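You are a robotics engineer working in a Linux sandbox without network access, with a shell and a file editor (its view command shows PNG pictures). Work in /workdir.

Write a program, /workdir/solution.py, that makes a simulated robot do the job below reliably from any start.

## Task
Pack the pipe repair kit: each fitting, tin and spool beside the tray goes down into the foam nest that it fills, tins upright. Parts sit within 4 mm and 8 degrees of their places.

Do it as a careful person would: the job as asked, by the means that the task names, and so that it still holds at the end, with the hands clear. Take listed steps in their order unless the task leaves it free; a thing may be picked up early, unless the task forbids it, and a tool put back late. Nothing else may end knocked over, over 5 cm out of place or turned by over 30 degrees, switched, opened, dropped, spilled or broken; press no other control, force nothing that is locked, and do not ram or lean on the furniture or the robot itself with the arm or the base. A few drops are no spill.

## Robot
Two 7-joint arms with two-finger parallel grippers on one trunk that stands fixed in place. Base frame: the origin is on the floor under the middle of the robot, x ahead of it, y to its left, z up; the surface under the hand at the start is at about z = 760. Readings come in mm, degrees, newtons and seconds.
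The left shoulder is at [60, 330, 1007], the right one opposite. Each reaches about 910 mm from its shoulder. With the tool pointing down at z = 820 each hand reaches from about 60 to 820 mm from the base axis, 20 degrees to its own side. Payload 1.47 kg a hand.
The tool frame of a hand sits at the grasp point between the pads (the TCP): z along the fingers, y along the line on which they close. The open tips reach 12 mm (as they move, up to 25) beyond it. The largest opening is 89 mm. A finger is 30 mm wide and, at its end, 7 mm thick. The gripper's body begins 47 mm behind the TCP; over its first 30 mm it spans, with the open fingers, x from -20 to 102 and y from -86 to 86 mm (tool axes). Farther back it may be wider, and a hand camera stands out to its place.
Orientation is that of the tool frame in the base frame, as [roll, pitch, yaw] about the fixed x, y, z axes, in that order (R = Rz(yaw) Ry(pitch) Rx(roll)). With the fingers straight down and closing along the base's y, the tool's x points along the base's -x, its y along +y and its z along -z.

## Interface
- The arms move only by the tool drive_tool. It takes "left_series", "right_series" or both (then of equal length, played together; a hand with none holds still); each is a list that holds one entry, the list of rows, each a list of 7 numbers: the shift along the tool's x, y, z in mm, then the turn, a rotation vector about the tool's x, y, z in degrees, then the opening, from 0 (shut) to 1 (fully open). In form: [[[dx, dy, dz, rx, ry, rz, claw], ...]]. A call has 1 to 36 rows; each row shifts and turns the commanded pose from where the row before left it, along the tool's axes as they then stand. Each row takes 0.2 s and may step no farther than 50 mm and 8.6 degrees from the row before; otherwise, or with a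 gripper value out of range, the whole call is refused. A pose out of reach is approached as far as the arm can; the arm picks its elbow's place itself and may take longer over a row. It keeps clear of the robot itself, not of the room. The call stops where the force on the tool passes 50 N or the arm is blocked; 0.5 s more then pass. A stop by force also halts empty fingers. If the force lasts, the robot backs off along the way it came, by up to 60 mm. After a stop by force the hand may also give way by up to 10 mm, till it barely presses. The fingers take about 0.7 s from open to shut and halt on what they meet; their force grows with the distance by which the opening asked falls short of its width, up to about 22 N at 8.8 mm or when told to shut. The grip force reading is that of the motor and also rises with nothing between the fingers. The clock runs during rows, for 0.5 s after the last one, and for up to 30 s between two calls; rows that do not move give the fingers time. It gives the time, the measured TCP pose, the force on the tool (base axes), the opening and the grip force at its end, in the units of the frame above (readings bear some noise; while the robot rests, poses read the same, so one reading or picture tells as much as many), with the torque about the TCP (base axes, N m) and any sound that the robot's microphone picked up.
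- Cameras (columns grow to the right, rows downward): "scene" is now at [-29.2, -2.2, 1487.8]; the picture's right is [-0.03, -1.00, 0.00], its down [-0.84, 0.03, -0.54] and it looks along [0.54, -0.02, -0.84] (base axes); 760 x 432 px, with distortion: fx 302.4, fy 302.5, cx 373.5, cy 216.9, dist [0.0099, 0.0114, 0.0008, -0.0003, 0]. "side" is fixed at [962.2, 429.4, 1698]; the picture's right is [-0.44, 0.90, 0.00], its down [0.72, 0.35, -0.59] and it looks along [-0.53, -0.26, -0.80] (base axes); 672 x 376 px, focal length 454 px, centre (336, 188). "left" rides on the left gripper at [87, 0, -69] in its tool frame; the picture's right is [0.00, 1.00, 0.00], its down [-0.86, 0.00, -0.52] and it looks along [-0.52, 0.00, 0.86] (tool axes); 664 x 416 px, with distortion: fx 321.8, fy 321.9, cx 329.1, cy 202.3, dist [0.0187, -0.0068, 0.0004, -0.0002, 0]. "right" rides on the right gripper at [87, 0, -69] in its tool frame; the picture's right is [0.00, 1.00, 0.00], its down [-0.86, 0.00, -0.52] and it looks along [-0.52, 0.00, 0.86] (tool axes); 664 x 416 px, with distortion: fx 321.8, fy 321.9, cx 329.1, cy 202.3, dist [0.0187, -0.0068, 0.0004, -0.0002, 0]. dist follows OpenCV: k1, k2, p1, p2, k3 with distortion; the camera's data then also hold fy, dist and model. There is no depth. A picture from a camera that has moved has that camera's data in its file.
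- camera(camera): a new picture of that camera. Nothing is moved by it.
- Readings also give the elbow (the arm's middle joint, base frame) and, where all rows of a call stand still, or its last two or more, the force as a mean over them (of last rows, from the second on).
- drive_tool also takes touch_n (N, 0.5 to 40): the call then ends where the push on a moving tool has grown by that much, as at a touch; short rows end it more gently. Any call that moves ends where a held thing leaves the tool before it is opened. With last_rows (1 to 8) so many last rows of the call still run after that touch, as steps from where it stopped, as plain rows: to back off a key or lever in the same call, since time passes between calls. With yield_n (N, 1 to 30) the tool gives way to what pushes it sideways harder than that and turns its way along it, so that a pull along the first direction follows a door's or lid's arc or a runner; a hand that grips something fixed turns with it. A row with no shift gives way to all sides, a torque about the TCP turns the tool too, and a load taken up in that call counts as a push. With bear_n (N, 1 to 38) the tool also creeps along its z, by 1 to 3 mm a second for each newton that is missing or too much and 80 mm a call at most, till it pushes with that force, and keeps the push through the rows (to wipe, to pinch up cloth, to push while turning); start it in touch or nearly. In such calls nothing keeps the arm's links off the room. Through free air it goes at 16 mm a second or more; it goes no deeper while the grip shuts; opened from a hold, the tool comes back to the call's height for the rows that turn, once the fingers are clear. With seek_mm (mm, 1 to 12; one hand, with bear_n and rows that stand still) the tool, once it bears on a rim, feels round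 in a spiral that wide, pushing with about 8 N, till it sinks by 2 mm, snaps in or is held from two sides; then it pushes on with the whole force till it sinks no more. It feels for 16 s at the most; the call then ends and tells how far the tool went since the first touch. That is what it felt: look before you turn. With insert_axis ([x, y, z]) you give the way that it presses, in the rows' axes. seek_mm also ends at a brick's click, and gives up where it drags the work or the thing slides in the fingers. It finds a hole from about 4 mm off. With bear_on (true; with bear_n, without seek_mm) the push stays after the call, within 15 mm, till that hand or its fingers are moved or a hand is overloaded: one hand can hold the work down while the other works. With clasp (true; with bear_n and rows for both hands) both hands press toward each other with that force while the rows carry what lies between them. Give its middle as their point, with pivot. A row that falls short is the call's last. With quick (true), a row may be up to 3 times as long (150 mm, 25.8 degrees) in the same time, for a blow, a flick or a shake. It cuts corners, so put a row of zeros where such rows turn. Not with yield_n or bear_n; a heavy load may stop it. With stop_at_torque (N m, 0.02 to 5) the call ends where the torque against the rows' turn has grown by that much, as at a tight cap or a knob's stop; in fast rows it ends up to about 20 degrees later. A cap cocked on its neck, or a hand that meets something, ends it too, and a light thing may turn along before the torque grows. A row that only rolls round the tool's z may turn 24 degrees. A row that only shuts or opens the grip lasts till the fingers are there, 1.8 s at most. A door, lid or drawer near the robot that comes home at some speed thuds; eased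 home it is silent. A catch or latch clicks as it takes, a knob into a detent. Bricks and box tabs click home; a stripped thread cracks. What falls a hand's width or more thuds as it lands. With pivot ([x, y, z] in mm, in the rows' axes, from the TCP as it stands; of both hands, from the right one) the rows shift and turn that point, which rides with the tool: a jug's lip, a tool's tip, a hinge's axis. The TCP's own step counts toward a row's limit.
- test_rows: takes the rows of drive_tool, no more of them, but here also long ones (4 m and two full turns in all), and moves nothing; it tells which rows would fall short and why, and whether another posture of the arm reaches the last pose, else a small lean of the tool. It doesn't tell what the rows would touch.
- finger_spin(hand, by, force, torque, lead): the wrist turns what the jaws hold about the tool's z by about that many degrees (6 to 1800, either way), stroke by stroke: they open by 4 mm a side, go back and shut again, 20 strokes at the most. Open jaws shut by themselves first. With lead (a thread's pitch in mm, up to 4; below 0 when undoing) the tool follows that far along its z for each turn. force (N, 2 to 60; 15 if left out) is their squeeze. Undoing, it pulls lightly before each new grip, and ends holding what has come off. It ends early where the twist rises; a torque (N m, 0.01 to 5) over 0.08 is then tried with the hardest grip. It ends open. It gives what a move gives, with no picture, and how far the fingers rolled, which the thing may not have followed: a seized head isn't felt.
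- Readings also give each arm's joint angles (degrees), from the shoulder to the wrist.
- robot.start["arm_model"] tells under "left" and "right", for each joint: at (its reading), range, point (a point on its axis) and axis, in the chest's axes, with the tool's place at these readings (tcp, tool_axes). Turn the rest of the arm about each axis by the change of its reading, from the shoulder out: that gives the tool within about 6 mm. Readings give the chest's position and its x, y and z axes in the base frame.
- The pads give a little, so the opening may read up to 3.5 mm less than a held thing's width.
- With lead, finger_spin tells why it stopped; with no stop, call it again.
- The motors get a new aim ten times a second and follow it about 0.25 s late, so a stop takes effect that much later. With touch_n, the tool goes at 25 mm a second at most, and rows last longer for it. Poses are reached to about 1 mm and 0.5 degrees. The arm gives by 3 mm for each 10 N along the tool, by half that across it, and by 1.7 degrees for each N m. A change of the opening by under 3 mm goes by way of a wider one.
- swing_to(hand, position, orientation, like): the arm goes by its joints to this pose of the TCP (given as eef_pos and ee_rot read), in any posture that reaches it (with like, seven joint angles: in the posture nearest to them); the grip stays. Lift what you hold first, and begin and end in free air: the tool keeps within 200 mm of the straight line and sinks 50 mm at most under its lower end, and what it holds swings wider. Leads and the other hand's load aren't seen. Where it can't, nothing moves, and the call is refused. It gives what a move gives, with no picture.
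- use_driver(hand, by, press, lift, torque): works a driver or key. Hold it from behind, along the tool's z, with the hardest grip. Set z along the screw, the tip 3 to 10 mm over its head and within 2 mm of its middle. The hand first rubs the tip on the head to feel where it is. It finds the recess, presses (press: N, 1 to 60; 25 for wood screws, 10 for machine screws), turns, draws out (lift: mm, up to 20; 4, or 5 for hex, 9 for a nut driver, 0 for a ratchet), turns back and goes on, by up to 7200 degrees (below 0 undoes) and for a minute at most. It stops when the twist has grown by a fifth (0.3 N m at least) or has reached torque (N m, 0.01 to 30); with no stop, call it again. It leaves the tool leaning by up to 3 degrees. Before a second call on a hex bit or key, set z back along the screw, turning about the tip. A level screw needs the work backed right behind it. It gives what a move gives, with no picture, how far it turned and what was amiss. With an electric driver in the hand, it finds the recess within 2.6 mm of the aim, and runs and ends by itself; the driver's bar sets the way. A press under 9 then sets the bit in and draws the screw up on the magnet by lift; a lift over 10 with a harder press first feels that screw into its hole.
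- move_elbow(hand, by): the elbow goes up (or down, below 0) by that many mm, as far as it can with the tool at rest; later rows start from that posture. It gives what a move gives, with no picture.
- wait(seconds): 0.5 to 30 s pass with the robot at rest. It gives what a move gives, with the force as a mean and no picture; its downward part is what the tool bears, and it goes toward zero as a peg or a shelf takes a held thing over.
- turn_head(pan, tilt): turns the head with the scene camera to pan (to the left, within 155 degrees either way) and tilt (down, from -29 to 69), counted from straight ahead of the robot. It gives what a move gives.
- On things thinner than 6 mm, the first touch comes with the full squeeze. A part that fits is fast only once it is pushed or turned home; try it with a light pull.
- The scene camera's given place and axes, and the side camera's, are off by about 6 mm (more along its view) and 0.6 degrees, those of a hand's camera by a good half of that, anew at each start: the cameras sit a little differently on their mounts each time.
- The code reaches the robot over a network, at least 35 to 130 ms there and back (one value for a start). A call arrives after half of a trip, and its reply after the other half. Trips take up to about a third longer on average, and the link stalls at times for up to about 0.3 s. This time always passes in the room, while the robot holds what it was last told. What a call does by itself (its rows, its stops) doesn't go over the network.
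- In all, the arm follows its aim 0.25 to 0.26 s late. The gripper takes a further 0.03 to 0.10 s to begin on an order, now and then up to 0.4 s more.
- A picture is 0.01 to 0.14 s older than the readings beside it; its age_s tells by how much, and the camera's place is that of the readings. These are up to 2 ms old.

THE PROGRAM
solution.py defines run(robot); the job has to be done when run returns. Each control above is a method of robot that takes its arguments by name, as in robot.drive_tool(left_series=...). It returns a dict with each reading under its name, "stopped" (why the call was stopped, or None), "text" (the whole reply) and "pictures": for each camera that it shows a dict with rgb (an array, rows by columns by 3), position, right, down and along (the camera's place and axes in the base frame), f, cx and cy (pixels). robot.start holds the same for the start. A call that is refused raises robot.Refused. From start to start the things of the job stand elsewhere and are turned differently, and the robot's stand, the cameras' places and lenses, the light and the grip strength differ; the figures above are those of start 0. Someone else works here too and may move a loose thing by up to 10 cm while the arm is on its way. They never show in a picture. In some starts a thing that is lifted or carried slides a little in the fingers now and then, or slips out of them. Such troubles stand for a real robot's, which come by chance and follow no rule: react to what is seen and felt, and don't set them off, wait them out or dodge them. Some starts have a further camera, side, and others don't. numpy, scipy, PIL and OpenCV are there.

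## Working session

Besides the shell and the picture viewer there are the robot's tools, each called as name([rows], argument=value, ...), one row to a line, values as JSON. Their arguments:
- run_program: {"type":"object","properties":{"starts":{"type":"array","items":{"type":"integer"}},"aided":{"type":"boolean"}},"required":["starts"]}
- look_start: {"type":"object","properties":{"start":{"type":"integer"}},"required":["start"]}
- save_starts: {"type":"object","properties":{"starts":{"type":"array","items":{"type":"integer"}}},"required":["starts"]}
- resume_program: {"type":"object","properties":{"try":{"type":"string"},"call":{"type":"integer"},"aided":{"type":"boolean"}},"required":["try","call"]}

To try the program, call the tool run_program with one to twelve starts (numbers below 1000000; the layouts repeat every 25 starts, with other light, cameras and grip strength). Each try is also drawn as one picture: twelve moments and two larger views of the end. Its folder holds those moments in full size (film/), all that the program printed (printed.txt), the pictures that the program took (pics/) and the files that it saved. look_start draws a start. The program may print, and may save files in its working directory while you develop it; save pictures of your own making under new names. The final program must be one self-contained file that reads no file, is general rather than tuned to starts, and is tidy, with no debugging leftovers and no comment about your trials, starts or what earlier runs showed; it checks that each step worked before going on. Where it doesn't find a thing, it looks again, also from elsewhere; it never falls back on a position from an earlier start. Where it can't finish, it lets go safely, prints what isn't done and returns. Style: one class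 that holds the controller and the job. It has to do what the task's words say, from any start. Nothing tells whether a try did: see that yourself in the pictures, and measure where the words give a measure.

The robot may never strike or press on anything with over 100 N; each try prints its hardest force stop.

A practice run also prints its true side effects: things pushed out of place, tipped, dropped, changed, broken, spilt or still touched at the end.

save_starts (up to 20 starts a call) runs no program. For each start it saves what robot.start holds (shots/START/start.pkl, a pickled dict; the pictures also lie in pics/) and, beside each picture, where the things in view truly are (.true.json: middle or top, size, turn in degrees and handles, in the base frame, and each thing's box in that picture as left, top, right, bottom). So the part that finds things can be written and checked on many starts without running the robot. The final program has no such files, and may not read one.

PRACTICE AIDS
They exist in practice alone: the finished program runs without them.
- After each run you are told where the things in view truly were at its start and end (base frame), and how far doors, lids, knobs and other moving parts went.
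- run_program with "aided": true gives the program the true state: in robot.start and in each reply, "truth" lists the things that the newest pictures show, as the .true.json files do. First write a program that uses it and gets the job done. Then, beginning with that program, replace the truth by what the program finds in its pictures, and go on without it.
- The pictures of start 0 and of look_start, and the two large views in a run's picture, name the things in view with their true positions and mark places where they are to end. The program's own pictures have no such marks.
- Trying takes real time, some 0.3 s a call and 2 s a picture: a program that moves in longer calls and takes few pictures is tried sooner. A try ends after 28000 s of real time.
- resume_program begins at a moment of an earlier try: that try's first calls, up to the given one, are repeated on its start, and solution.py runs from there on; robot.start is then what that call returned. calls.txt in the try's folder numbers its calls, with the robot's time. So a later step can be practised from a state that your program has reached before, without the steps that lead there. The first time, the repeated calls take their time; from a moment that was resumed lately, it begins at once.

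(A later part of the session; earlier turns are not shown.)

View /workdir/v/m0.png

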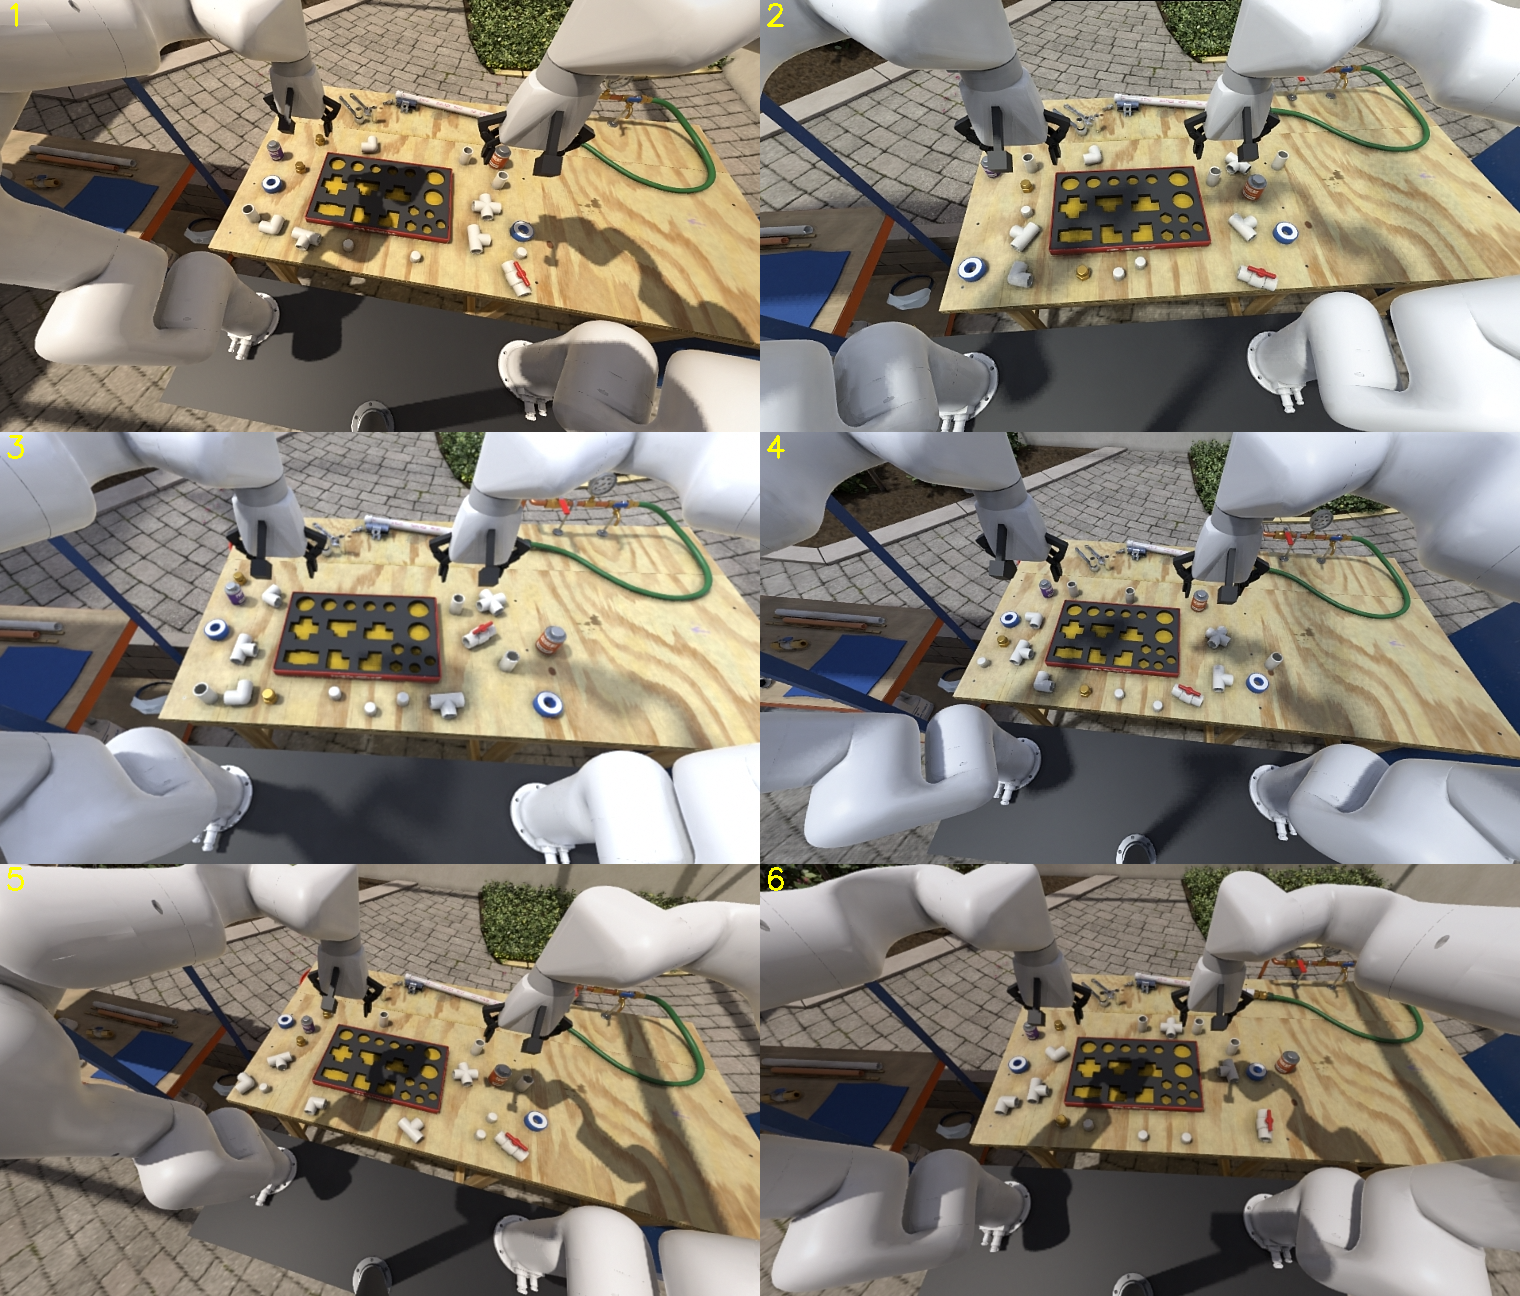

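View /workdir/v/m1.png

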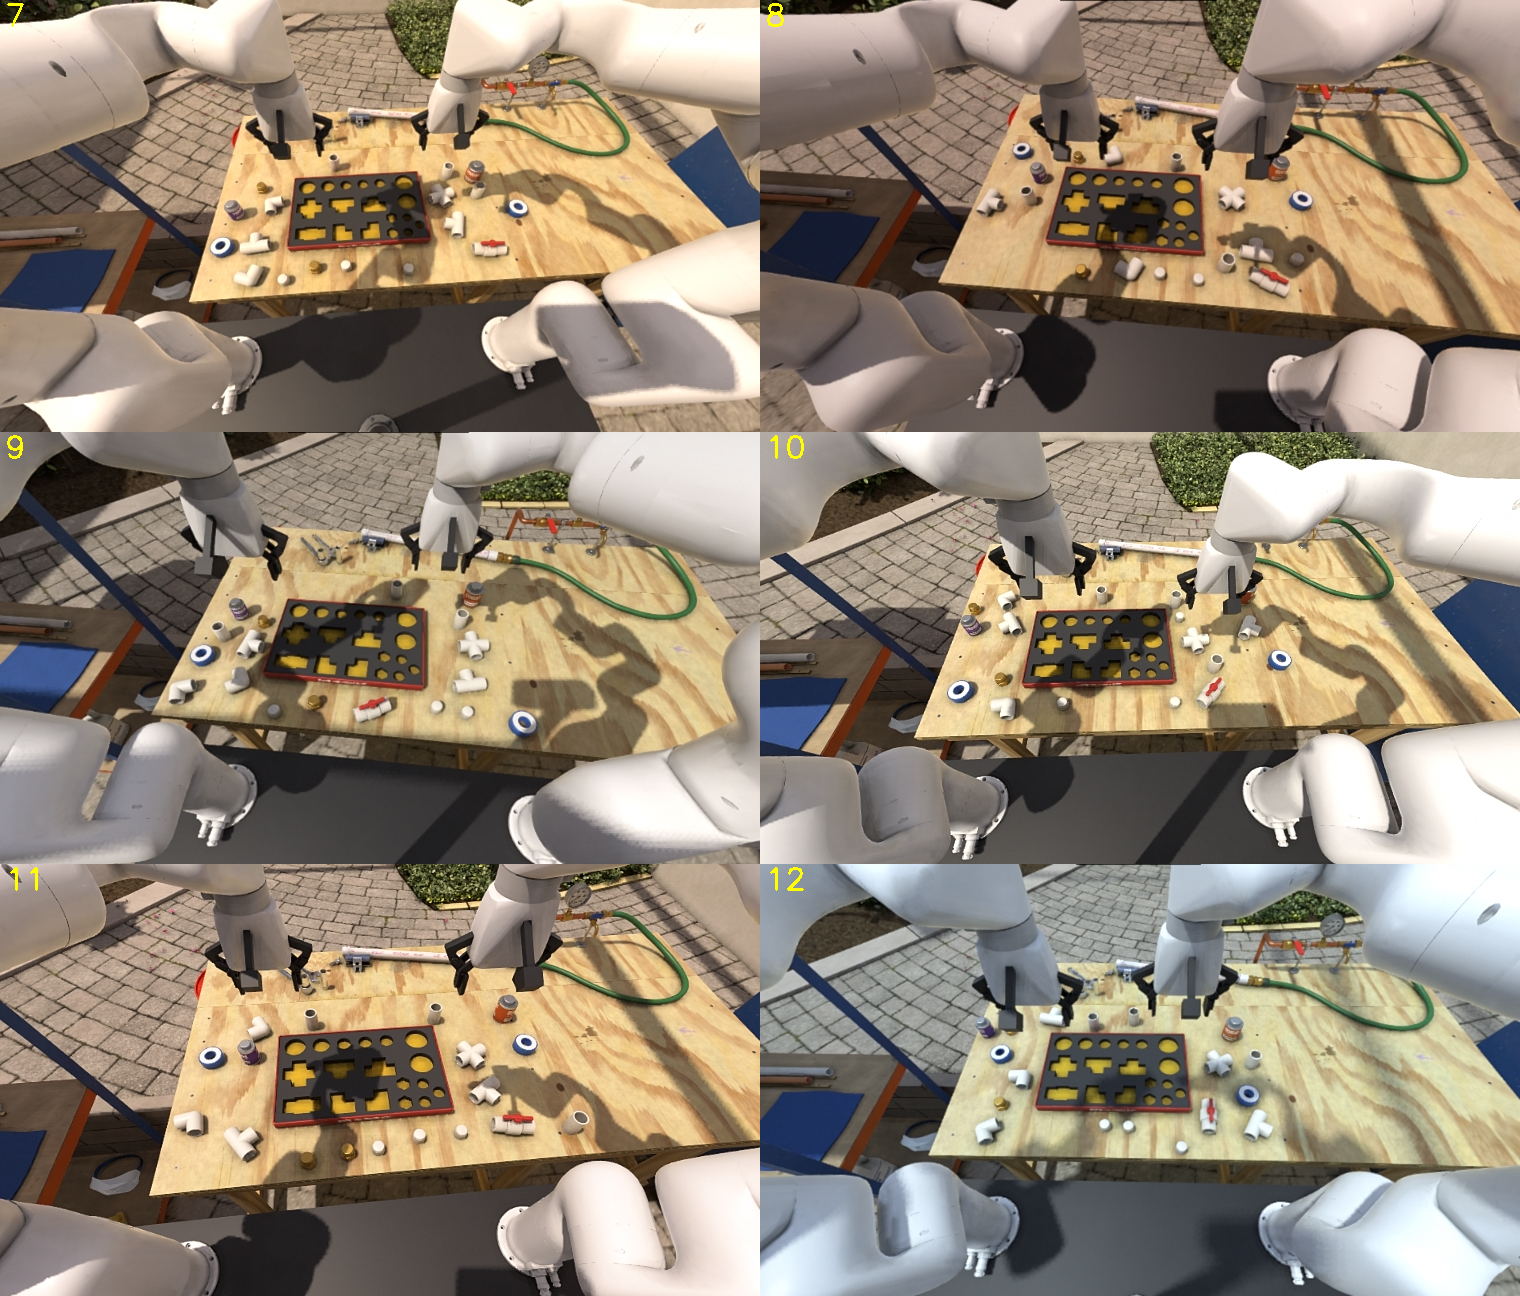

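```bash
cd /workdir; cat > lib0.py <<'E'
import pickle,cv2,numpy as np,json,glob
def proj(p,P):
    P=np.asarray(P,float)-np.asarray(p['position'])
    x=P@np.asarray(p['right']);y=P@np.asarray(p['down']);z=P@np.asarray(p['along'])
    x=x/z;y=y/z
    d=p.get('dist')
    if d is not None:
        r2=x*x+y*y;k=1+d[0]*r2+d[1]*r2*r2+d[4]*r2**3
        x,y=x*k+2*d[2]*x*y+d[3]*(r2+2*x*x),y*k+d[2]*(r2+2*y*y)+2*d[3]*x*y
    return np.stack([p['f']*x+p['cx'],p.get('fy',p['f'])*y+p['cy']],-1)
def ortho(p,z,x0,x1,y0,y1,s=1.):
    xs=np.arange(x1,x0,-s);ys=np.arange(y1,y0,-s)
    X,Y=np.meshgrid(xs,ys,indexing='ij')
    uv=proj(p,np.stack([X,Y,np.full_like(X,z)],-1)).astype(np.float32)
    return cv2.remap(p['rgb'],uv[...,0],uv[...,1],cv2.INTER_CUBIC)
def st(s): return pickle.load(open(f'shots/{s}/start.pkl','rb'))
def truth(s):
    th={}
    for f in sorted(glob.glob(f'shots/{s}/pics/*.true.json')):
        for t in json.load(open(f))['things']:
            th[(t['name'],tuple(t['centre']))]=t
    return list(th.values())
E
python3 -c "
from lib0 import *
ims=[]
for s in range(25):
    im=ortho(st(s)['pictures']['side'],785,280,680,-300,380,1.8)[:,:,::-1].copy()
    cv2.putText(im,str(s),(5,25),0,1,(255,0,255),2)
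    ims.append(im)
cv2.imwrite('v/a.png',np.vstack([np.hstack(ims[i:i+4]) for i in range(0,24,4)]))
"
```

```text
(no output)
```

View /workdir/v/a.png

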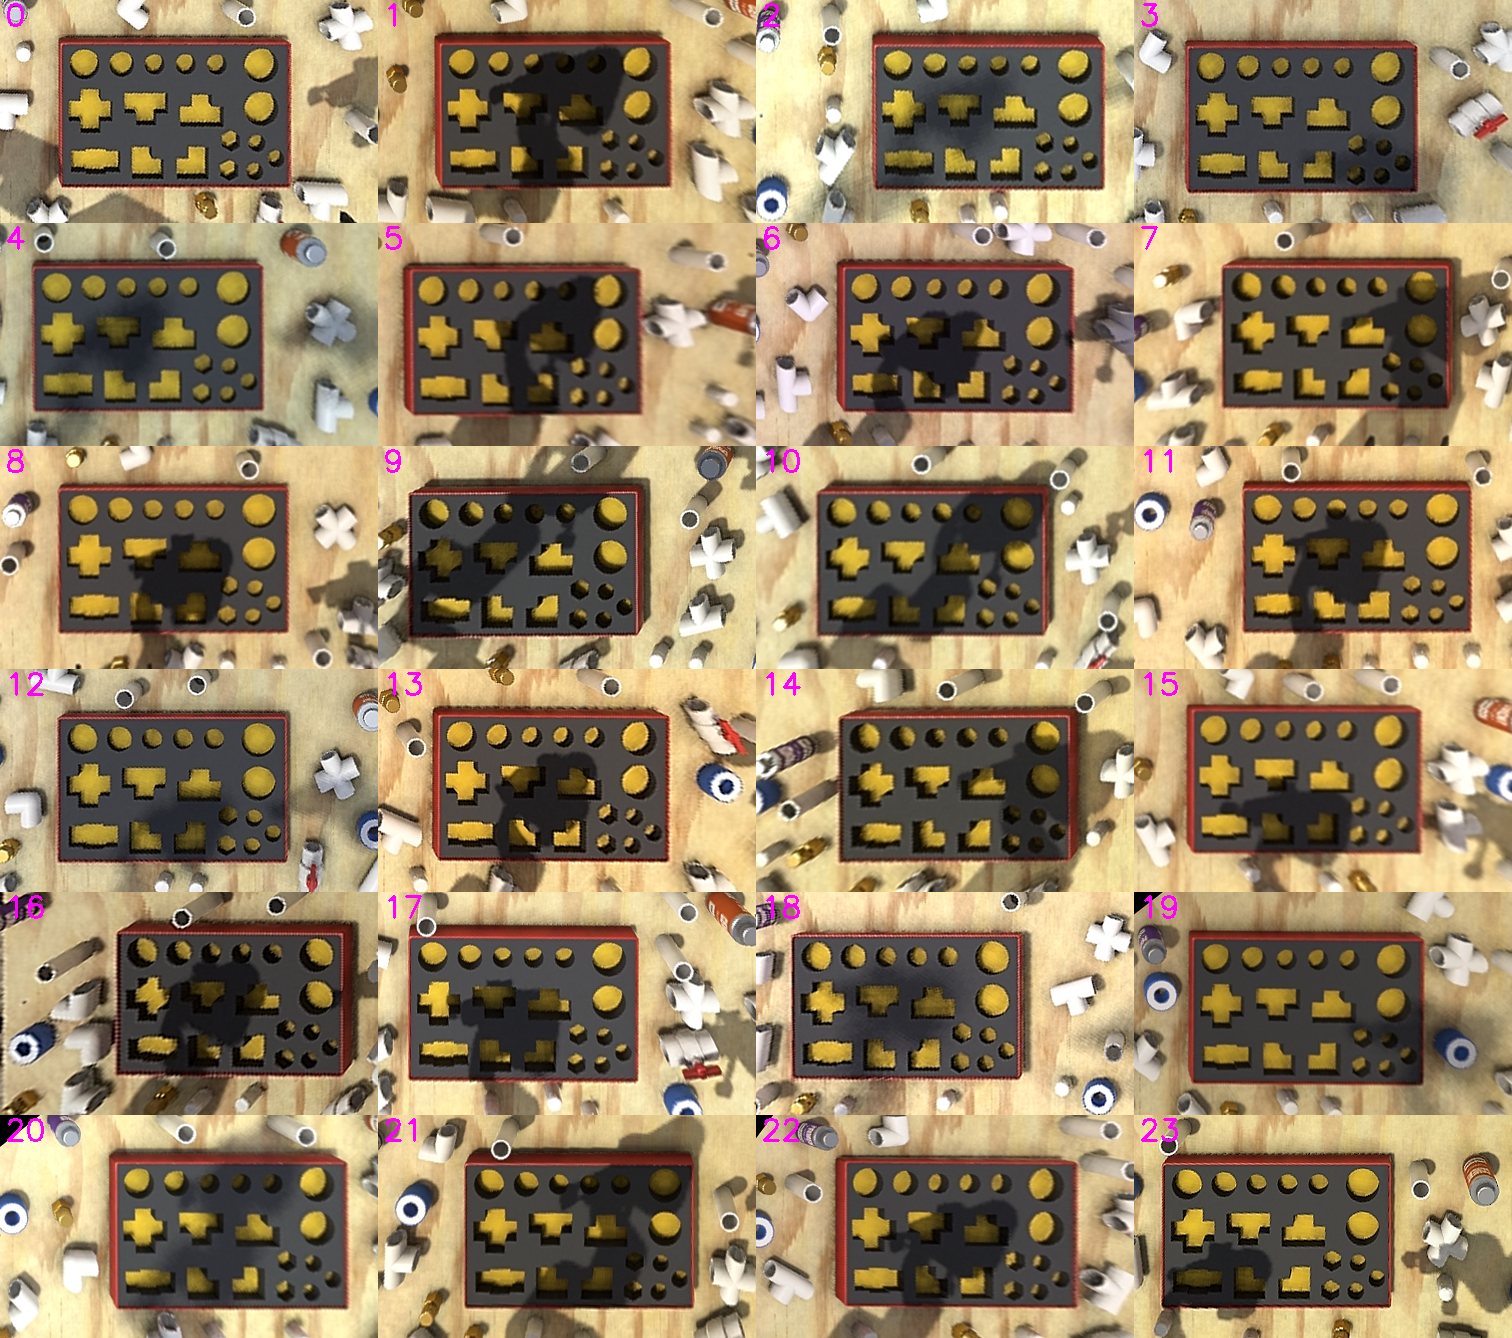

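```bash
cd /workdir; python3 -c "
from lib0 import *
import collections
d=collections.defaultdict(list)
for s in range(25):
    for t in truth(s): d[t['name']].append(t['centre'])
for n,l in d.items():
    l=np.array(l)
    dl=np.hypot(l[:,0]-60,l[:,1]-330);dr=np.hypot(l[:,0]-60,l[:,1]+330)
    print(n,'x',l[:,0].min(),l[:,0].max(),'y',np.percentile(l[:,1],[0,10,25,50,75,90,100]).round(), 'min reach max',np.minimum(dl,dr).max().round(), 'min', np.minimum(dl,dr).min().round())
# nearest neighbour gaps
g=[]
for s in range(25):
    T=truth(s);C=np.array([t['centre'][:2] for t in T]);D=np.linalg.norm(C[:,None]-C[None],axis=-1)+np.eye(len(T))*1e3
    g.append(D.min())
print(np.round(g))
for s in (0,25,1,26):
    print(s,[(t['name'][:8],t['centre'][:2],t['yaw']) for t in truth(s)[:5]])
"

```

```text
cement tin x 461.0 668.0 y [-465. -434. -407. -382. -283. -247. -153.] min reach max 613.0 min 411.0
primer tin x 479.0 666.0 y [247. 290. 349. 396. 446. 464. 497.] min reach max 608.0 min 424.0
slip coupling x 271.0 670.0 y [-503. -335. -274. -141.  120.  319.  476.] min reach max 691.0 min 228.0
thread tape spool x 273.0 667.0 y [-526. -443. -370.   74.  416.  486.  530.] min reach max 616.0 min 213.0
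slip cross x 344.0 665.0 y [-376. -325. -302. -242. -211. -186. -101.] min reach max 647.0 min 286.0
slip tee x 270.0 674.0 y [-483. -337. -270.   30.  342.  398.  461.] min reach max 630.0 min 230.0
red-handled valve x 239.0 582.0 y [-411. -357. -341. -248. -212. -109.   36.] min reach max 535.0 min 179.0
slip elbow x 254.0 670.0 y [ 50. 145. 242. 317. 390. 462. 535.] min reach max 663.0 min 195.0
brass hex plug x 254.0 669.0 y [-108.   14.  180.  308.  376.  480.  525.] min reach max 633.0 min 210.0
pipe end cap x 246.0 579.0 y [-146.  -12.   40.  176.  305.  388.  519.] min reach max 519.0 min 195.0
[89. 69. 76. 72. 84. 68. 93. 73. 77. 77. 83. 87. 71. 68. 65. 58. 68. 71.
 69. 76. 83. 77. 61. 84. 70.]
0 [('cement t', [563.0, -367.0], 40.0), ('primer t', [666.0, 359.0], -134.0), ('slip cou', [579.0, 471.0], 3.0), ('slip cou', [453.0, -266.0], 129.0), ('slip cou', [656.0, -42.0], -96.0)]
25 [('cement t', [563.0, -366.0], 40.0), ('primer t', [666.0, 359.0], -134.0), ('slip cou', [579.0, 471.0], 3.0), ('slip cou', [453.0, -266.0], 129.0), ('slip cou', [656.0, -42.0], -96.0)]
1 [('cement t', [667.0, -285.0], 127.0), ('primer t', [571.0, 444.0], -3.0), ('slip cou', [326.0, 429.0], 168.0), ('slip cou', [660.0, -178.0], 126.0), ('slip cou', [575.0, -283.0], 70.0)]
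26 [('cement t', [667.0, -285.0], 127.0), ('primer t', [571.0, 444.0], -3.0), ('slip cou', [326.0, 429.0], 168.0), ('slip cou', [660.0, -178.0], 126.0), ('slip cou', [575.0, -283.0], 70.0)]
```

```bash
cd /workdir; cat > solution.py <<'E'
import numpy as np, pickle, time, os
from scipy.spatial.transform import Rotation as Rot

def down(phi):
    c,s=np.cos(np.radians(phi)),np.sin(np.radians(phi))
    return np.array([[c,s,0],[s,-c,0],[0,0,-1.]])

class X:
    def __init__(s,r):
        s.r=r; s.last=r.start; s.log=[]; s.claw={'left':1,'right':1}
    def pose(s,h):
        return np.array(s.last[h+'_eef_pos']),Rot.from_euler('xyz',s.last[h+'_ee_rot'],degrees=True).as_matrix()
    def rows(s,h,p,R,claw):
        p0,R0=s.pose(h)
        rv=Rot.from_matrix(R0.T@R).as_rotvec()
        n=int(max(1,np.ceil(np.linalg.norm(p-p0)/40),np.ceil(np.degrees(np.linalg.norm(rv))/8)))
        rows=[];Rk=R0
        for k in range(n):
            rows.append([*map(float,Rk.T@(p-p0)/n),*map(float,np.degrees(rv)/n),claw])
            Rk=Rk@Rot.from_rotvec(rv/n).as_matrix()
        return rows
    def go(s,h,p,R,claw=None,**kw):
        if claw is None: claw=s.claw[h]
        s.claw[h]=claw
        p=np.array(p,float)
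        rows=s.rows(h,p,R,claw)
        t=time.time()
        s.last=s.r.drive_tool(**{h+'_series':[rows]},**kw)
        q,Q=s.pose(h)
        print(h,p,'err',(q-p).round(1),np.degrees(Rot.from_matrix(R.T@Q).as_rotvec()).round(2),'n',len(rows),'clock',s.last['clock'],'real %.1f'%(time.time()-t),s.last['stopped'],list(s.last.get('pictures',{})),s.last[h+'_joint angles'],s.last[h+'_ft_force'],s.last[h+'_width'])
    def pic(s,c):
        t=time.time()
        r=s.r.camera(camera=c)
        print('pic',c,'%.1f'%(time.time()-t),list(r.keys()))
        s.log.append((c,r,dict(s.last,pictures=None)))

def run(robot):
    print(os.getcwd())
    x=X(robot)
    print([ (t['name']) for t in robot.start.get('truth',[])])
    x.go('left',[300,600,1050],down(170))
    print(x.last['text'])
    for h,sg in (('right',-1),('left',1)):
        for p,a in (([480,0,1000],180),([480,-60,900],180),([480,100,900],180),([470,-sg*-20,900],-sg*-90),([470,0,900],0),([470,0,900],-sg*90)):
            x.go(h,p,down(a)); x.pic(h)
        x.go(h,[470,0,950],down(0));x.go(h,[470,0,950],down(sg*90))
        x.go(h,[400,sg*400,1000],down(sg*170)); x.pic(h)
        for c in (0.75,0.5,0.25,0.0,1):
            x.go(h,[400,sg*400,1000],down(sg*170),c); x.pic(h)
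    x.pic('scene')
    pickle.dump(x.log,open('log.pkl','wb'))
E
```

```text
(no output)
```

run_program(starts=[0], aided=true)

```text
start 0: the program ran to its end; ended at 61 s after 54 calls; force stops 0; side effects: none; picture: runs/003_start0/film.png
truly, at the start (base frame, mm): cement tin middle [563.0, -367.0, 796.0], turned 40.0 degrees; primer tin middle [666.0, 359.0, 792.0], turned -134.0 degrees; slip coupling middle [579.0, 471.0, 787.0], turned 3.0 degrees; slip coupling middle [453.0, -266.0, 787.0], turned 129.0 degrees; slip coupling middle [656.0, -42.0, 787.0], turned -96.0 degrees; thread tape spool middle [488.0, 485.0, 771.0], turned 110.0 degrees; thread tape spool middle [339.0, -420.0, 771.0], turned -59.0 degrees; slip cross middle [629.0, -240.0, 777.0], turned 16.0 degrees; slip tee middle [476.0, 374.0, 777.0], turned 88.0 degrees; slip tee middle [314.0, -195.0, 777.0], turned 87.0 degrees; red-handled valve middle [269.0, -100.0, 790.0], turned 174.0 degrees; slip elbow middle [661.0, 141.0, 777.0], turned -128.0 degrees; slip elbow middle [286.0, 298.0, 777.0], turned -49.0 degrees; brass hex plug middle [300.0, 10.0, 775.0], turned -26.0 degrees; brass hex plug middle [337.0, 411.0, 775.0], turned -165.0 degrees; pipe end cap middle [579.0, 342.0, 773.0], turned 170.0 degrees
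truly, at the end (base frame, mm): cement tin middle [563.0, -367.0, 796.0], turned 40.0 degrees; primer tin middle [666.0, 359.0, 792.0], turned -134.0 degrees; slip coupling middle [579.0, 471.0, 787.0], turned 3.0 degrees; slip coupling middle [453.0, -266.0, 787.0], turned 129.0 degrees; slip coupling middle [656.0, -42.0, 787.0], turned -96.0 degrees; thread tape spool middle [488.0, 485.0, 771.0], turned 110.0 degrees; thread tape spool middle [339.0, -420.0, 771.0], turned -59.0 degrees; slip cross middle [629.0, -240.0, 777.0], turned 16.0 degrees; slip tee middle [476.0, 374.0, 777.0], turned 88.0 degrees; slip tee middle [314.0, -195.0, 777.0], turned 87.0 degrees; red-handled valve middle [269.0, -100.0, 790.0], turned 174.0 degrees; slip elbow middle [661.0, 141.0, 777.0], turned -128.0 degrees; slip elbow middle [286.0, 298.0, 777.0], turned -49.0 degrees; brass hex plug middle [300.0, 10.0, 775.0], turned -26.0 degrees; brass hex plug middle [337.0, 411.0, 775.0], turned -165.0 degrees; pipe end cap middle [579.0, 342.0, 773.0], turned 170.0 degrees
0.6, 0.3, 0.1] 88.9
pic left 1.5 ['stopped', 'text', 'taken', 'truth', 'pictures']
left [470.  20. 900.] err [1.5 4.5 1.7] [-0.3  0.2  0. ] n 12 clock 40.6 real 4.2 None [] [-84.2, -95.7, 65.3, 106.7, 88.3, 115.0, 80.0] [0.2, -0.1, 0.4] 88.9
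pic left 1.9 ['stopped', 'text', 'taken', 'truth', 'pictures']
left [470.   0. 900.] err [ 0.7 -1.3  0.4] [ 0.  -0.3  0.1] n 12 clock 43.7 real 3.5 None [] [-84.2, -94.3, 66.2, 102.8, 88.9, 114.5, -6.5] [0.1, -0.5, -0.5] 88.9
pic left 1.5 ['stopped', 'text', 'taken', 'truth', 'pictures']
left [470.   0. 900.] err [1.2 1.1 0.8] [0.  0.  0.3] n 12 clock 46.7 real 3.1 None [] [-84.2, -94.8, 65.8, 103.3, 89.2, 114.6, -97.0] [0.4, 0.4, -0.3] 88.9
pic left 2.0 ['stopped', 'text', 'taken', 'truth', 'pictures']
left [470.   0. 950.] err [ 0.1  1.1 -0.2] [-0.1  0.1 -0.4] n 12 clock 49.8 real 2.8 None [] [-86.8, -91.1, 61.0, 99.2, 86.2, 118.7, -6.3] [0.9, 0.8, 0.6] 88.9
left [470.   0. 950.] err [-0.7 -1.2  0. ] [ 0.   0.1 -0.1] n 12 clock 52.7 real 3.1 None [] [-87.2, -91.9, 60.2, 98.8, 87.0, 119.7, 83.7] [-0.1, 1.0, 0.3] 88.9
left [ 400.  400. 1000.] err [ 4.3 -3.6 -4.8] [ 0.2 -0.1  0.5] n 11 clock 55.6 real 3.5 None [] [-114.5, -88.5, 51.2, 128.2, 62.5, 118.6, 99.2] [0.5, 0.1, 0.5] 88.9
pic left 1.5 ['stopped', 'text', 'taken', 'truth', 'pictures']
left [ 400.  400. 1000.] err [-0.9  1.3  0.6] [-0.2 -0.1 -0.1] n 1 clock 56.4 real 0.9 None [] [-114.8, -88.0, 50.4, 128.3, 61.4, 118.4, 98.8] [-0.5, -0.4, -0.2] 66.9
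pic left 1.5 ['stopped', 'text', 'taken', 'truth', 'pictures']
left [ 400.  400. 1000.] err [-0.8  0.1  0.9] [ 0.3  0.1 -0.1] n 1 clock 57.7 real 1.0 None [] [-114.9, -87.5, 50.6, 127.9, 61.1, 118.7, 98.9] [0.1, 0.3, 0.3] 44.9
pic left 1.5 ['stopped', 'text', 'taken', 'truth', 'pictures']
left [ 400.  400. 1000.] err [0.2 1.2 0.9] [-0.1  0.2 -0.1] n 1 clock 58.5 real 0.9 None [] [-114.9, -87.8, 50.6, 127.8, 61.2, 118.4, 99.0] [0.0, 0.2, 0.1] 22.1
pic left 1.2 ['stopped', 'text', 'taken', 'truth', 'pictures']
left [ 400.  400. 1000.] err [-0.7  0.   1.1] [-0.2  0.2 -0.1] n 1 clock 59.4 real 1.0 None [] [-114.7, -87.9, 50.5, 128.0, 61.1, 118.4, 99.0] [0.0, 0.9, -0.6] 0.1
pic left 1.5 ['stopped', 'text', 'taken', 'truth', 'pictures']
left [ 400.  400. 1000.] err [-0.3  0.4  0.8] [ 0.2 -0.3  0.4] n 1 clock 60.7 real 1.0 None [] [-114.7, -87.4, 50.5, 128.2, 61.3, 118.3, 98.6] [-0.7, 0.2, 0.3] 88.7
pic left 1.4 ['stopped', 'text', 'taken', 'truth', 'pictures']
pic scene 1.6 ['stopped', 'text', 'taken', 'truth', 'pictures']
```

```bash
cd /workdir/runs/003_start0; ls . pics film; head -c 6000 printed.txt; head -5 calls.txt
```

```text
.:
calls.txt
film
film.png
log.pkl
pics
printed.txt
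solution.py

film:
00_0s.png
01_5s.png
02_14s.png
03_20s.png
04_25s.png
05_34s.png
06_41s.png
07_47s.png
08_53s.png
09_58s.png
10_61s.png
11_61s.png

pics:
000_left.json
000_left.png
000_right.json
000_right.png
000_scene.json
000_scene.png
000_side.json
000_side.png
003_right.json
003_right.png
005_right.json
005_right.png
007_right.json
007_right.png
010_right.json
010_right.png
012_right.json
012_right.png
015_right.json
015_right.png
020_right.json
020_right.png
023_right.json
023_right.png
025_right.json
025_right.png
027_right.json
027_right.png
029_right.json
029_right.png
031_right.json
031_right.png
034_left.json
034_left.png
036_left.json
036_left.png
038_left.json
038_left.png
041_left.json
041_left.png
043_left.json
043_left.png
046_left.json
046_left.png
051_left.json
051_left.png
053_left.json
053_left.png
055_left.json
055_left.png
058_left.json
058_left.png
060_left.json
060_left.png
062_left.json
062_left.png
063_scene.json
063_scene.png
/workdir/runs/003_start0
['cement tin', 'primer tin', 'slip coupling', 'slip coupling', 'slip coupling', 'thread tape spool', 'thread tape spool', 'slip cross', 'slip tee', 'slip tee', 'red-handled valve', 'slip elbow', 'slip elbow', 'brass hex plug', 'brass hex plug', 'pipe end cap']
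left [ 300.  600. 1050.] err [-1.4 -1.2 -1. ] [-0.1  0.  -0.1] n 2 clock 1.0 real 1.0 None [] [-65.5, -24.2, 13.9, 126.2, 5.7, 77.3, 116.1] [-0.3, -0.9, 0.4] 88.9
clock: 1.0
left_eef_pos: [298.6, 598.8, 1049.0]
left_ee_rot: [179.9, 0.0, 170.1]
left_ft_force: [-0.3, -0.9, 0.4]
left_moment: [0.01, 0.02, -0.03]
left_width: 88.9
left_finger_force: 0.0
left_joint angles: [-65.5, -24.2, 13.9, 126.2, 5.7, 77.3, 116.1]
left_elbow: [42.3, 258.1, 1293.9]
right_eef_pos: [448.9, -112.4, 1024.1]
right_ee_rot: [180.0, 0.0, -180.0]
right_ft_force: [-0.3, 0.4, 0.2]
right_moment: [-0.02, 0.02, 0.01]
right_width: 88.8
right_finger_force: 0.0
right_joint angles: [32.7, -6.3, -3.4, 114.5, -0.4, 71.8, -150.5]
right_elbow: [77.5, -321.6, 1305.2]
left joints allow a turn about the tool's z of: [360.0, -120.0]
chest position: [0.1, 0.1, 1006.8]
chest axes: [[1.0, 0.0, 0.0], [0.0, 1.0, -0.0001], [0.0, 0.0001, 1.0]]
head pan, tilt: [-1.8, 57.3]
right [ 480.    0. 1000.] err [-1.5  0.   0. ] [0.1 0.  0.1] n 3 clock 2.1 real 0.9 None [] [36.8, 11.1, 1.7, 97.7, -0.4, 71.2, -141.4] [-0.4, 0.3, 0.4] 88.8
pic right 1.5 ['stopped', 'text', 'taken', 'truth', 'pictures']
right [480. -60. 900.] err [-1.9 -0.9  3.8] [-0.1  0.  -0. ] n 3 clock 3.4 real 1.0 None [] [32.6, 9.1, 0.2, 116.7, 0.0, 54.2, -147.3] [0.4, 0.3, 0.1] 88.8
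pic right 1.4 ['stopped', 'text', 'taken', 'truth', 'pictures']
right [480. 100. 900.] err [ 1.6  1.4 -4. ] [0.1 0.  0.1] n 5 clock 5.0 real 1.1 None [] [43.5, 29.3, 2.7, 89.0, -1.6, 61.8, -133.3] [0.5, -0.6, 0.5] 88.8
pic right 1.4 ['stopped', 'text', 'taken', 'truth', 'pictures']
right [470. -20. 900.] err [ 2.9 16.6 -2.1] [-0.05 -0.51 11.  ] n 12 clock 7.9 real 2.8 None [] [-21.1, 91.0, 110.6, 104.0, -85.8, 109.7, -175.5] [-0.1, -1.5, -0.2] 88.8
pic right 1.4 ['stopped', 'text', 'taken', 'truth', 'pictures']
right [470.   0. 900.] err [ 3.  -3.3 -2.1] [  0.18  -0.15 101.1 ] n 13 clock 8.7 real 1.0 None [] [-20.9, 90.8, 110.5, 103.8, -85.7, 109.9, -175.4] [0.0, 0.8, -0.3] 88.8
pic right 1.4 ['stopped', 'text', 'taken', 'truth', 'pictures']
right [470.   0. 900.] err [ 0.9 -0.8 -0.1] [-0.  -0.1  0. ] n 22 clock 13.8 real 4.4 None [] [-21.8, 86.0, 107.2, 103.5, -81.8, 105.9, -6.5] [-0.1, -0.3, 0.6] 88.8
pic right 1.9 ['stopped', 'text', 'taken', 'truth', 'pictures']
right [470.   0. 950.] err [0.4 0.6 0. ] [ 0.   0.2 -0. ] n 12 clock 16.8 real 2.2 None [] [-21.5, 77.0, 107.7, 99.5, -74.0, 104.8, 82.1] [0.2, -0.4, 0.2] 88.8
right [470.   0. 950.] err [-0.3 -0.9  0.5] [0.1 0.  0.2] n 12 clock 19.8 real 2.7 None [] [-23.8, 70.4, 103.2, 100.2, -68.3, 98.8, 170.5] [0.4, 0.5, -0.7] 88.8
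right [ 400. -400. 1000.] err [ 0.3  2.  -1.2] [-0.1  0.6 -0.1] n 11 clock 23.3 real 3.7 None [] [-148.9, 31.0, 144.7, 134.6, -18.1, 72.9, 175.4] [-0.5, -0.4, 0.1] 88.8
pic right 1.5 ['stopped', 'text', 'taken', 'truth', 'pictures']
right [ 400. -400. 1000.] err [ 0.2 -0.4  0.6] [ 0.1 -0.4 -0.1] n 1 clock 24.9 real 1.6 None [] [-149.2, 32.1, 144.8, 135.2, -18.8, 72.4, 175.5] [-0.3, -0.4, -0.1] 66.9
pic right 1.9 ['stopped', 'text', 'taken', 'truth', 'pictures']
right [ 400. -400. 1000.] err [ 0.  -1.4  0.3] [ 0.   0.1 -0.1] n 1 clock 25.7 real 0.8 None [] [-149.1, 31.6, 144.5, 134.8, -18.6, 72.9, 175.2] [0.3, 0.2, 0.7] 45.0
pic right 1.4 ['stopped', 'text', 'taken', 'truth', 'pictures']
right [ 400. -400. 1000.] err [-0.1  0.4 -0.9] [ 0.   0.1 -0.1] n 1 clock 27.0 real 1.1 None [] [-148.9, 31.6, 144.6, 135.0, -18.5, 72.7, 175.5] [0.1, 0.7, 0.7] 22.2
pic right 1.6 ['stopped', 'text', 'taken', 'truth', 'pictures']
right [ 400. -400. 1000.] err [ 0.  -0.3  0.2] [-0.   0.1  0.4] n 1 clock 28.5 real 1.3 None [] [-149.0, 31.6, 144.6, 134.8, -18.5, 72.8, 175.9] [-0.8, -0.3, 0.0] 0.0
pic right 1.5 ['stopped', 'text', 'taken', 'truth', 'pictures']
right [ 400. -400. 1000.] err [0.9 0.1 0.2] [ 0.  -0.3  0. ] n 1 clock 29.3 real 0.9 None [] [-148.9, 31.9, 144.6, 135.1, -18.7, 72.4, 175.7] [0.5, -0.6, 1.4] 83.2
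pic right 1.4 ['stopped', 'text', 'taken', 'truth', 'pictures']
left [ 480.    0. 1000.] err [-3.2  1.7 -0.3] [ 0.3 -0.1  0.2] n 16 clock 33.9 real 4.6 None [] [-86.2, -77.4, 65.4, 92.6, 75.4, 113.3, 175.3] [-0.5, 0.1, 0.0] 88.9
pic left 2.0 ['stopped', 'text', 'taken', 'truth', 'pictures']
left [480. -60. 900.] err [-3.6 47.  79.7] [-0.2 -0.   0.6] n 3 clock 34.7 real 0.9 None [] [-93.2, -92.4, 53.7, 92.1, 91.3, 126.3, 175.3] [0.4, -0.3, 0.4] 88.9
pic left 1.6 ['stopped', 'text', 'taken', 'truth', 'pictures']
left [480. 100. 900.] err [-0.1 -1.7 -0.9] [ 0.2  0.1 -0.4] n 4 clock 36.9 real 2.5 None [] [-88.0, -97.5, 64.6, 113.9, 86.8, 116.4, 159.5] [0.6, 0.3, 0.1] 88.9
pic left 1.5 ['stopped', 'text', 'taken', 'truth', 'pictures']
left [470.  20. 900.] err [1.5 4.5 1.7] [-0.3  0.2  0. ] n 12 clock 40.6 real 4.2 None [] [-84.2, -95.7, 65.3, 106.7, 88.3, 115.0, 80.0] [0.2, -0.1, 0.4] 88.9
pic left 1.9 ['stopped', 'text', 'taken', 'truth', 'pictures']
left [470.   0. 900.] err [ 0.7 -1.3  0.4] [ 0.  -0.3  0.1] n 12 clock 43.7 real 3.5 None [] [-84.2, -94.3, 66.2, 102.8, 88.9, 114.5, -6.5] [0.1, -0.5, -0.5] 88.9
pic left 1.5 ['stopped', 'text', 'taken', 'truth', 'pictures']
left [470.   0. 900.] err [1.2 1.1 0.8] [0.  0.  0.3] n 12 clock 46.7 real 3.1 None [] [-84.2, -94.8, 65.8, 103.3, 89.2, 114.6, -97.0] [0.4, 0.4, -0.3] 88.9
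pic left 2.0 ['stopped', 'text', 'taken', 'truth', 'pictures']
left [470.   0. 950.] err [ 0.1  1.1 -0.2] [-0.1  0.1 -0.4] n 12 clock 49.8 real 2.8 None [] [-86.8, -91.1, 61.0, 99.2, 86.2, 118.7, -6.3] [0.9, 0.8, 0.6] 88.9
left [470.   0. 950.] err [-0.7 -1.2  0. ] [ 0.   0.1 -0.1] n 12 clock 52.7 real 3.1 None [] [-87.2, -91.9, 60.2, 98.8, 87.0, 119.7, 83.7] [-0.1, 1.0, 0.3] 88.9
left [ 400.  400. 1000.] err [ 4.3 -3.6 -4.8] [ 0.21 1.0 s drive_tool
2 2.1 s drive_tool
3 2.2 s camera
4 3.4 s drive_tool
5 3.4 s camera
```

View /workdir/runs/003_start0/film.png

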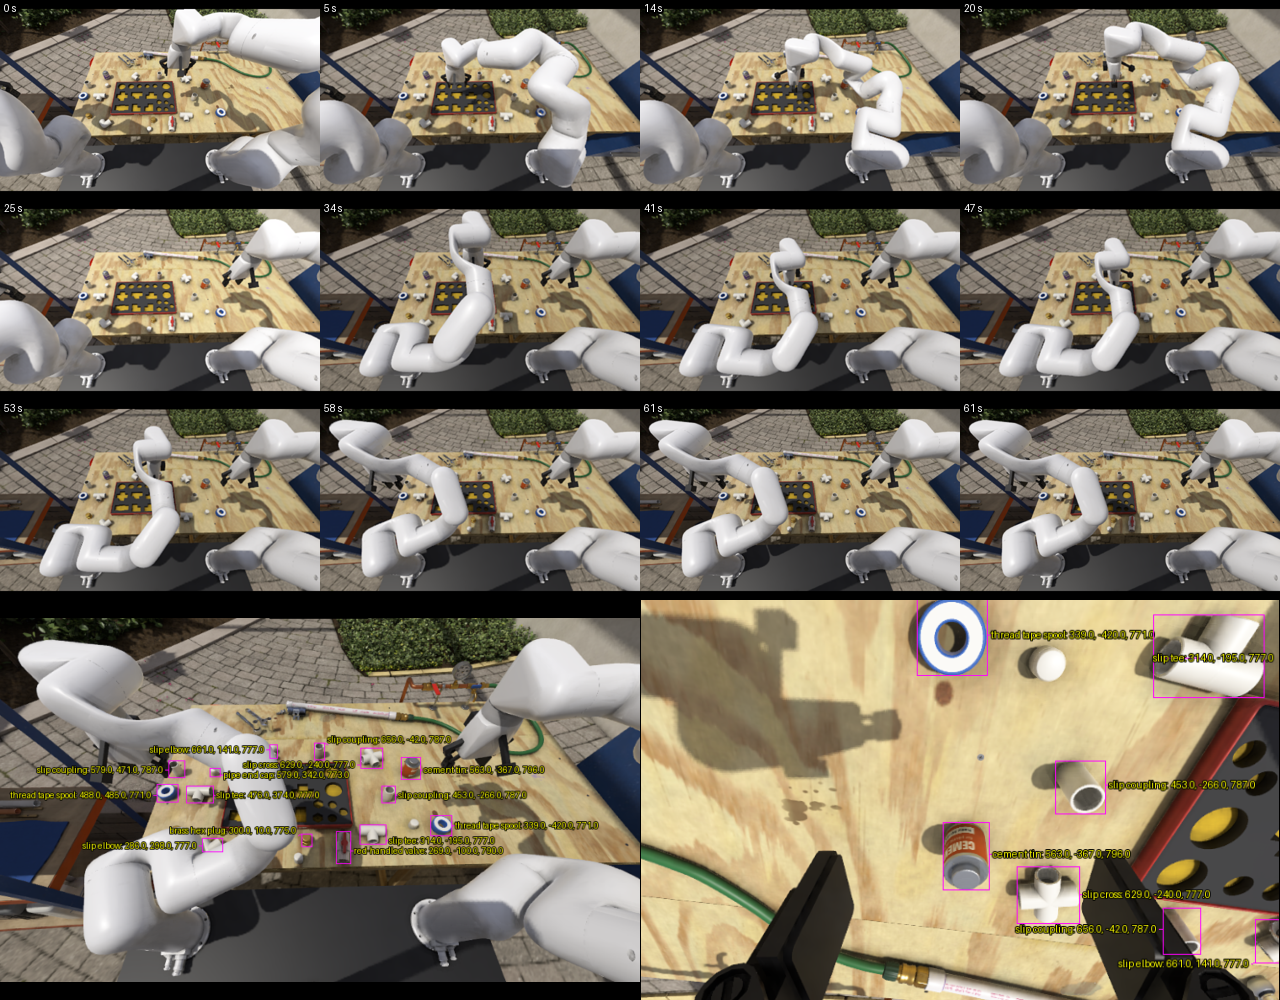

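```bash
cd /workdir; cat > mont.py <<'E'
import cv2,sys,numpy as np
def mont(fs,out,cols=2,scale=1.0):
    ims=[]
    for f in fs:
        im=cv2.imread(f) if isinstance(f,str) else f.copy()
        if scale!=1: im=cv2.resize(im,None,fx=scale,fy=scale,interpolation=cv2.INTER_AREA if scale<1 else cv2.INTER_CUBIC)
        if isinstance(f,str): cv2.putText(im,f.split('/')[-1],(5,15),0,.5,(255,0,255),1)
        ims.append(im)
    H=max(i.shape[0] for i in ims);W=max(i.shape[1] for i in ims)
    ims=[np.pad(i,((0,H-i.shape[0]),(0,W-i.shape[1]),(0,0))) for i in ims]
    while len(ims)%cols: ims.append(np.zeros_like(ims[0]))
    cv2.imwrite(out,np.vstack([np.hstack(ims[i:i+cols]) for i in range(0,len(ims),cols)]))
if __name__=='__main__':
    mont(sys.argv[3:],'/workdir/v/a.png',int(sys.argv[1]),float(sys.argv[2]))
E
cd runs/003_start0/pics; python3 /workdir/mont.py 2 1 003_right.png 005_right.png 007_right.png 015_right.png 027_right.png 031_right.png
```

```text
(no output)
```

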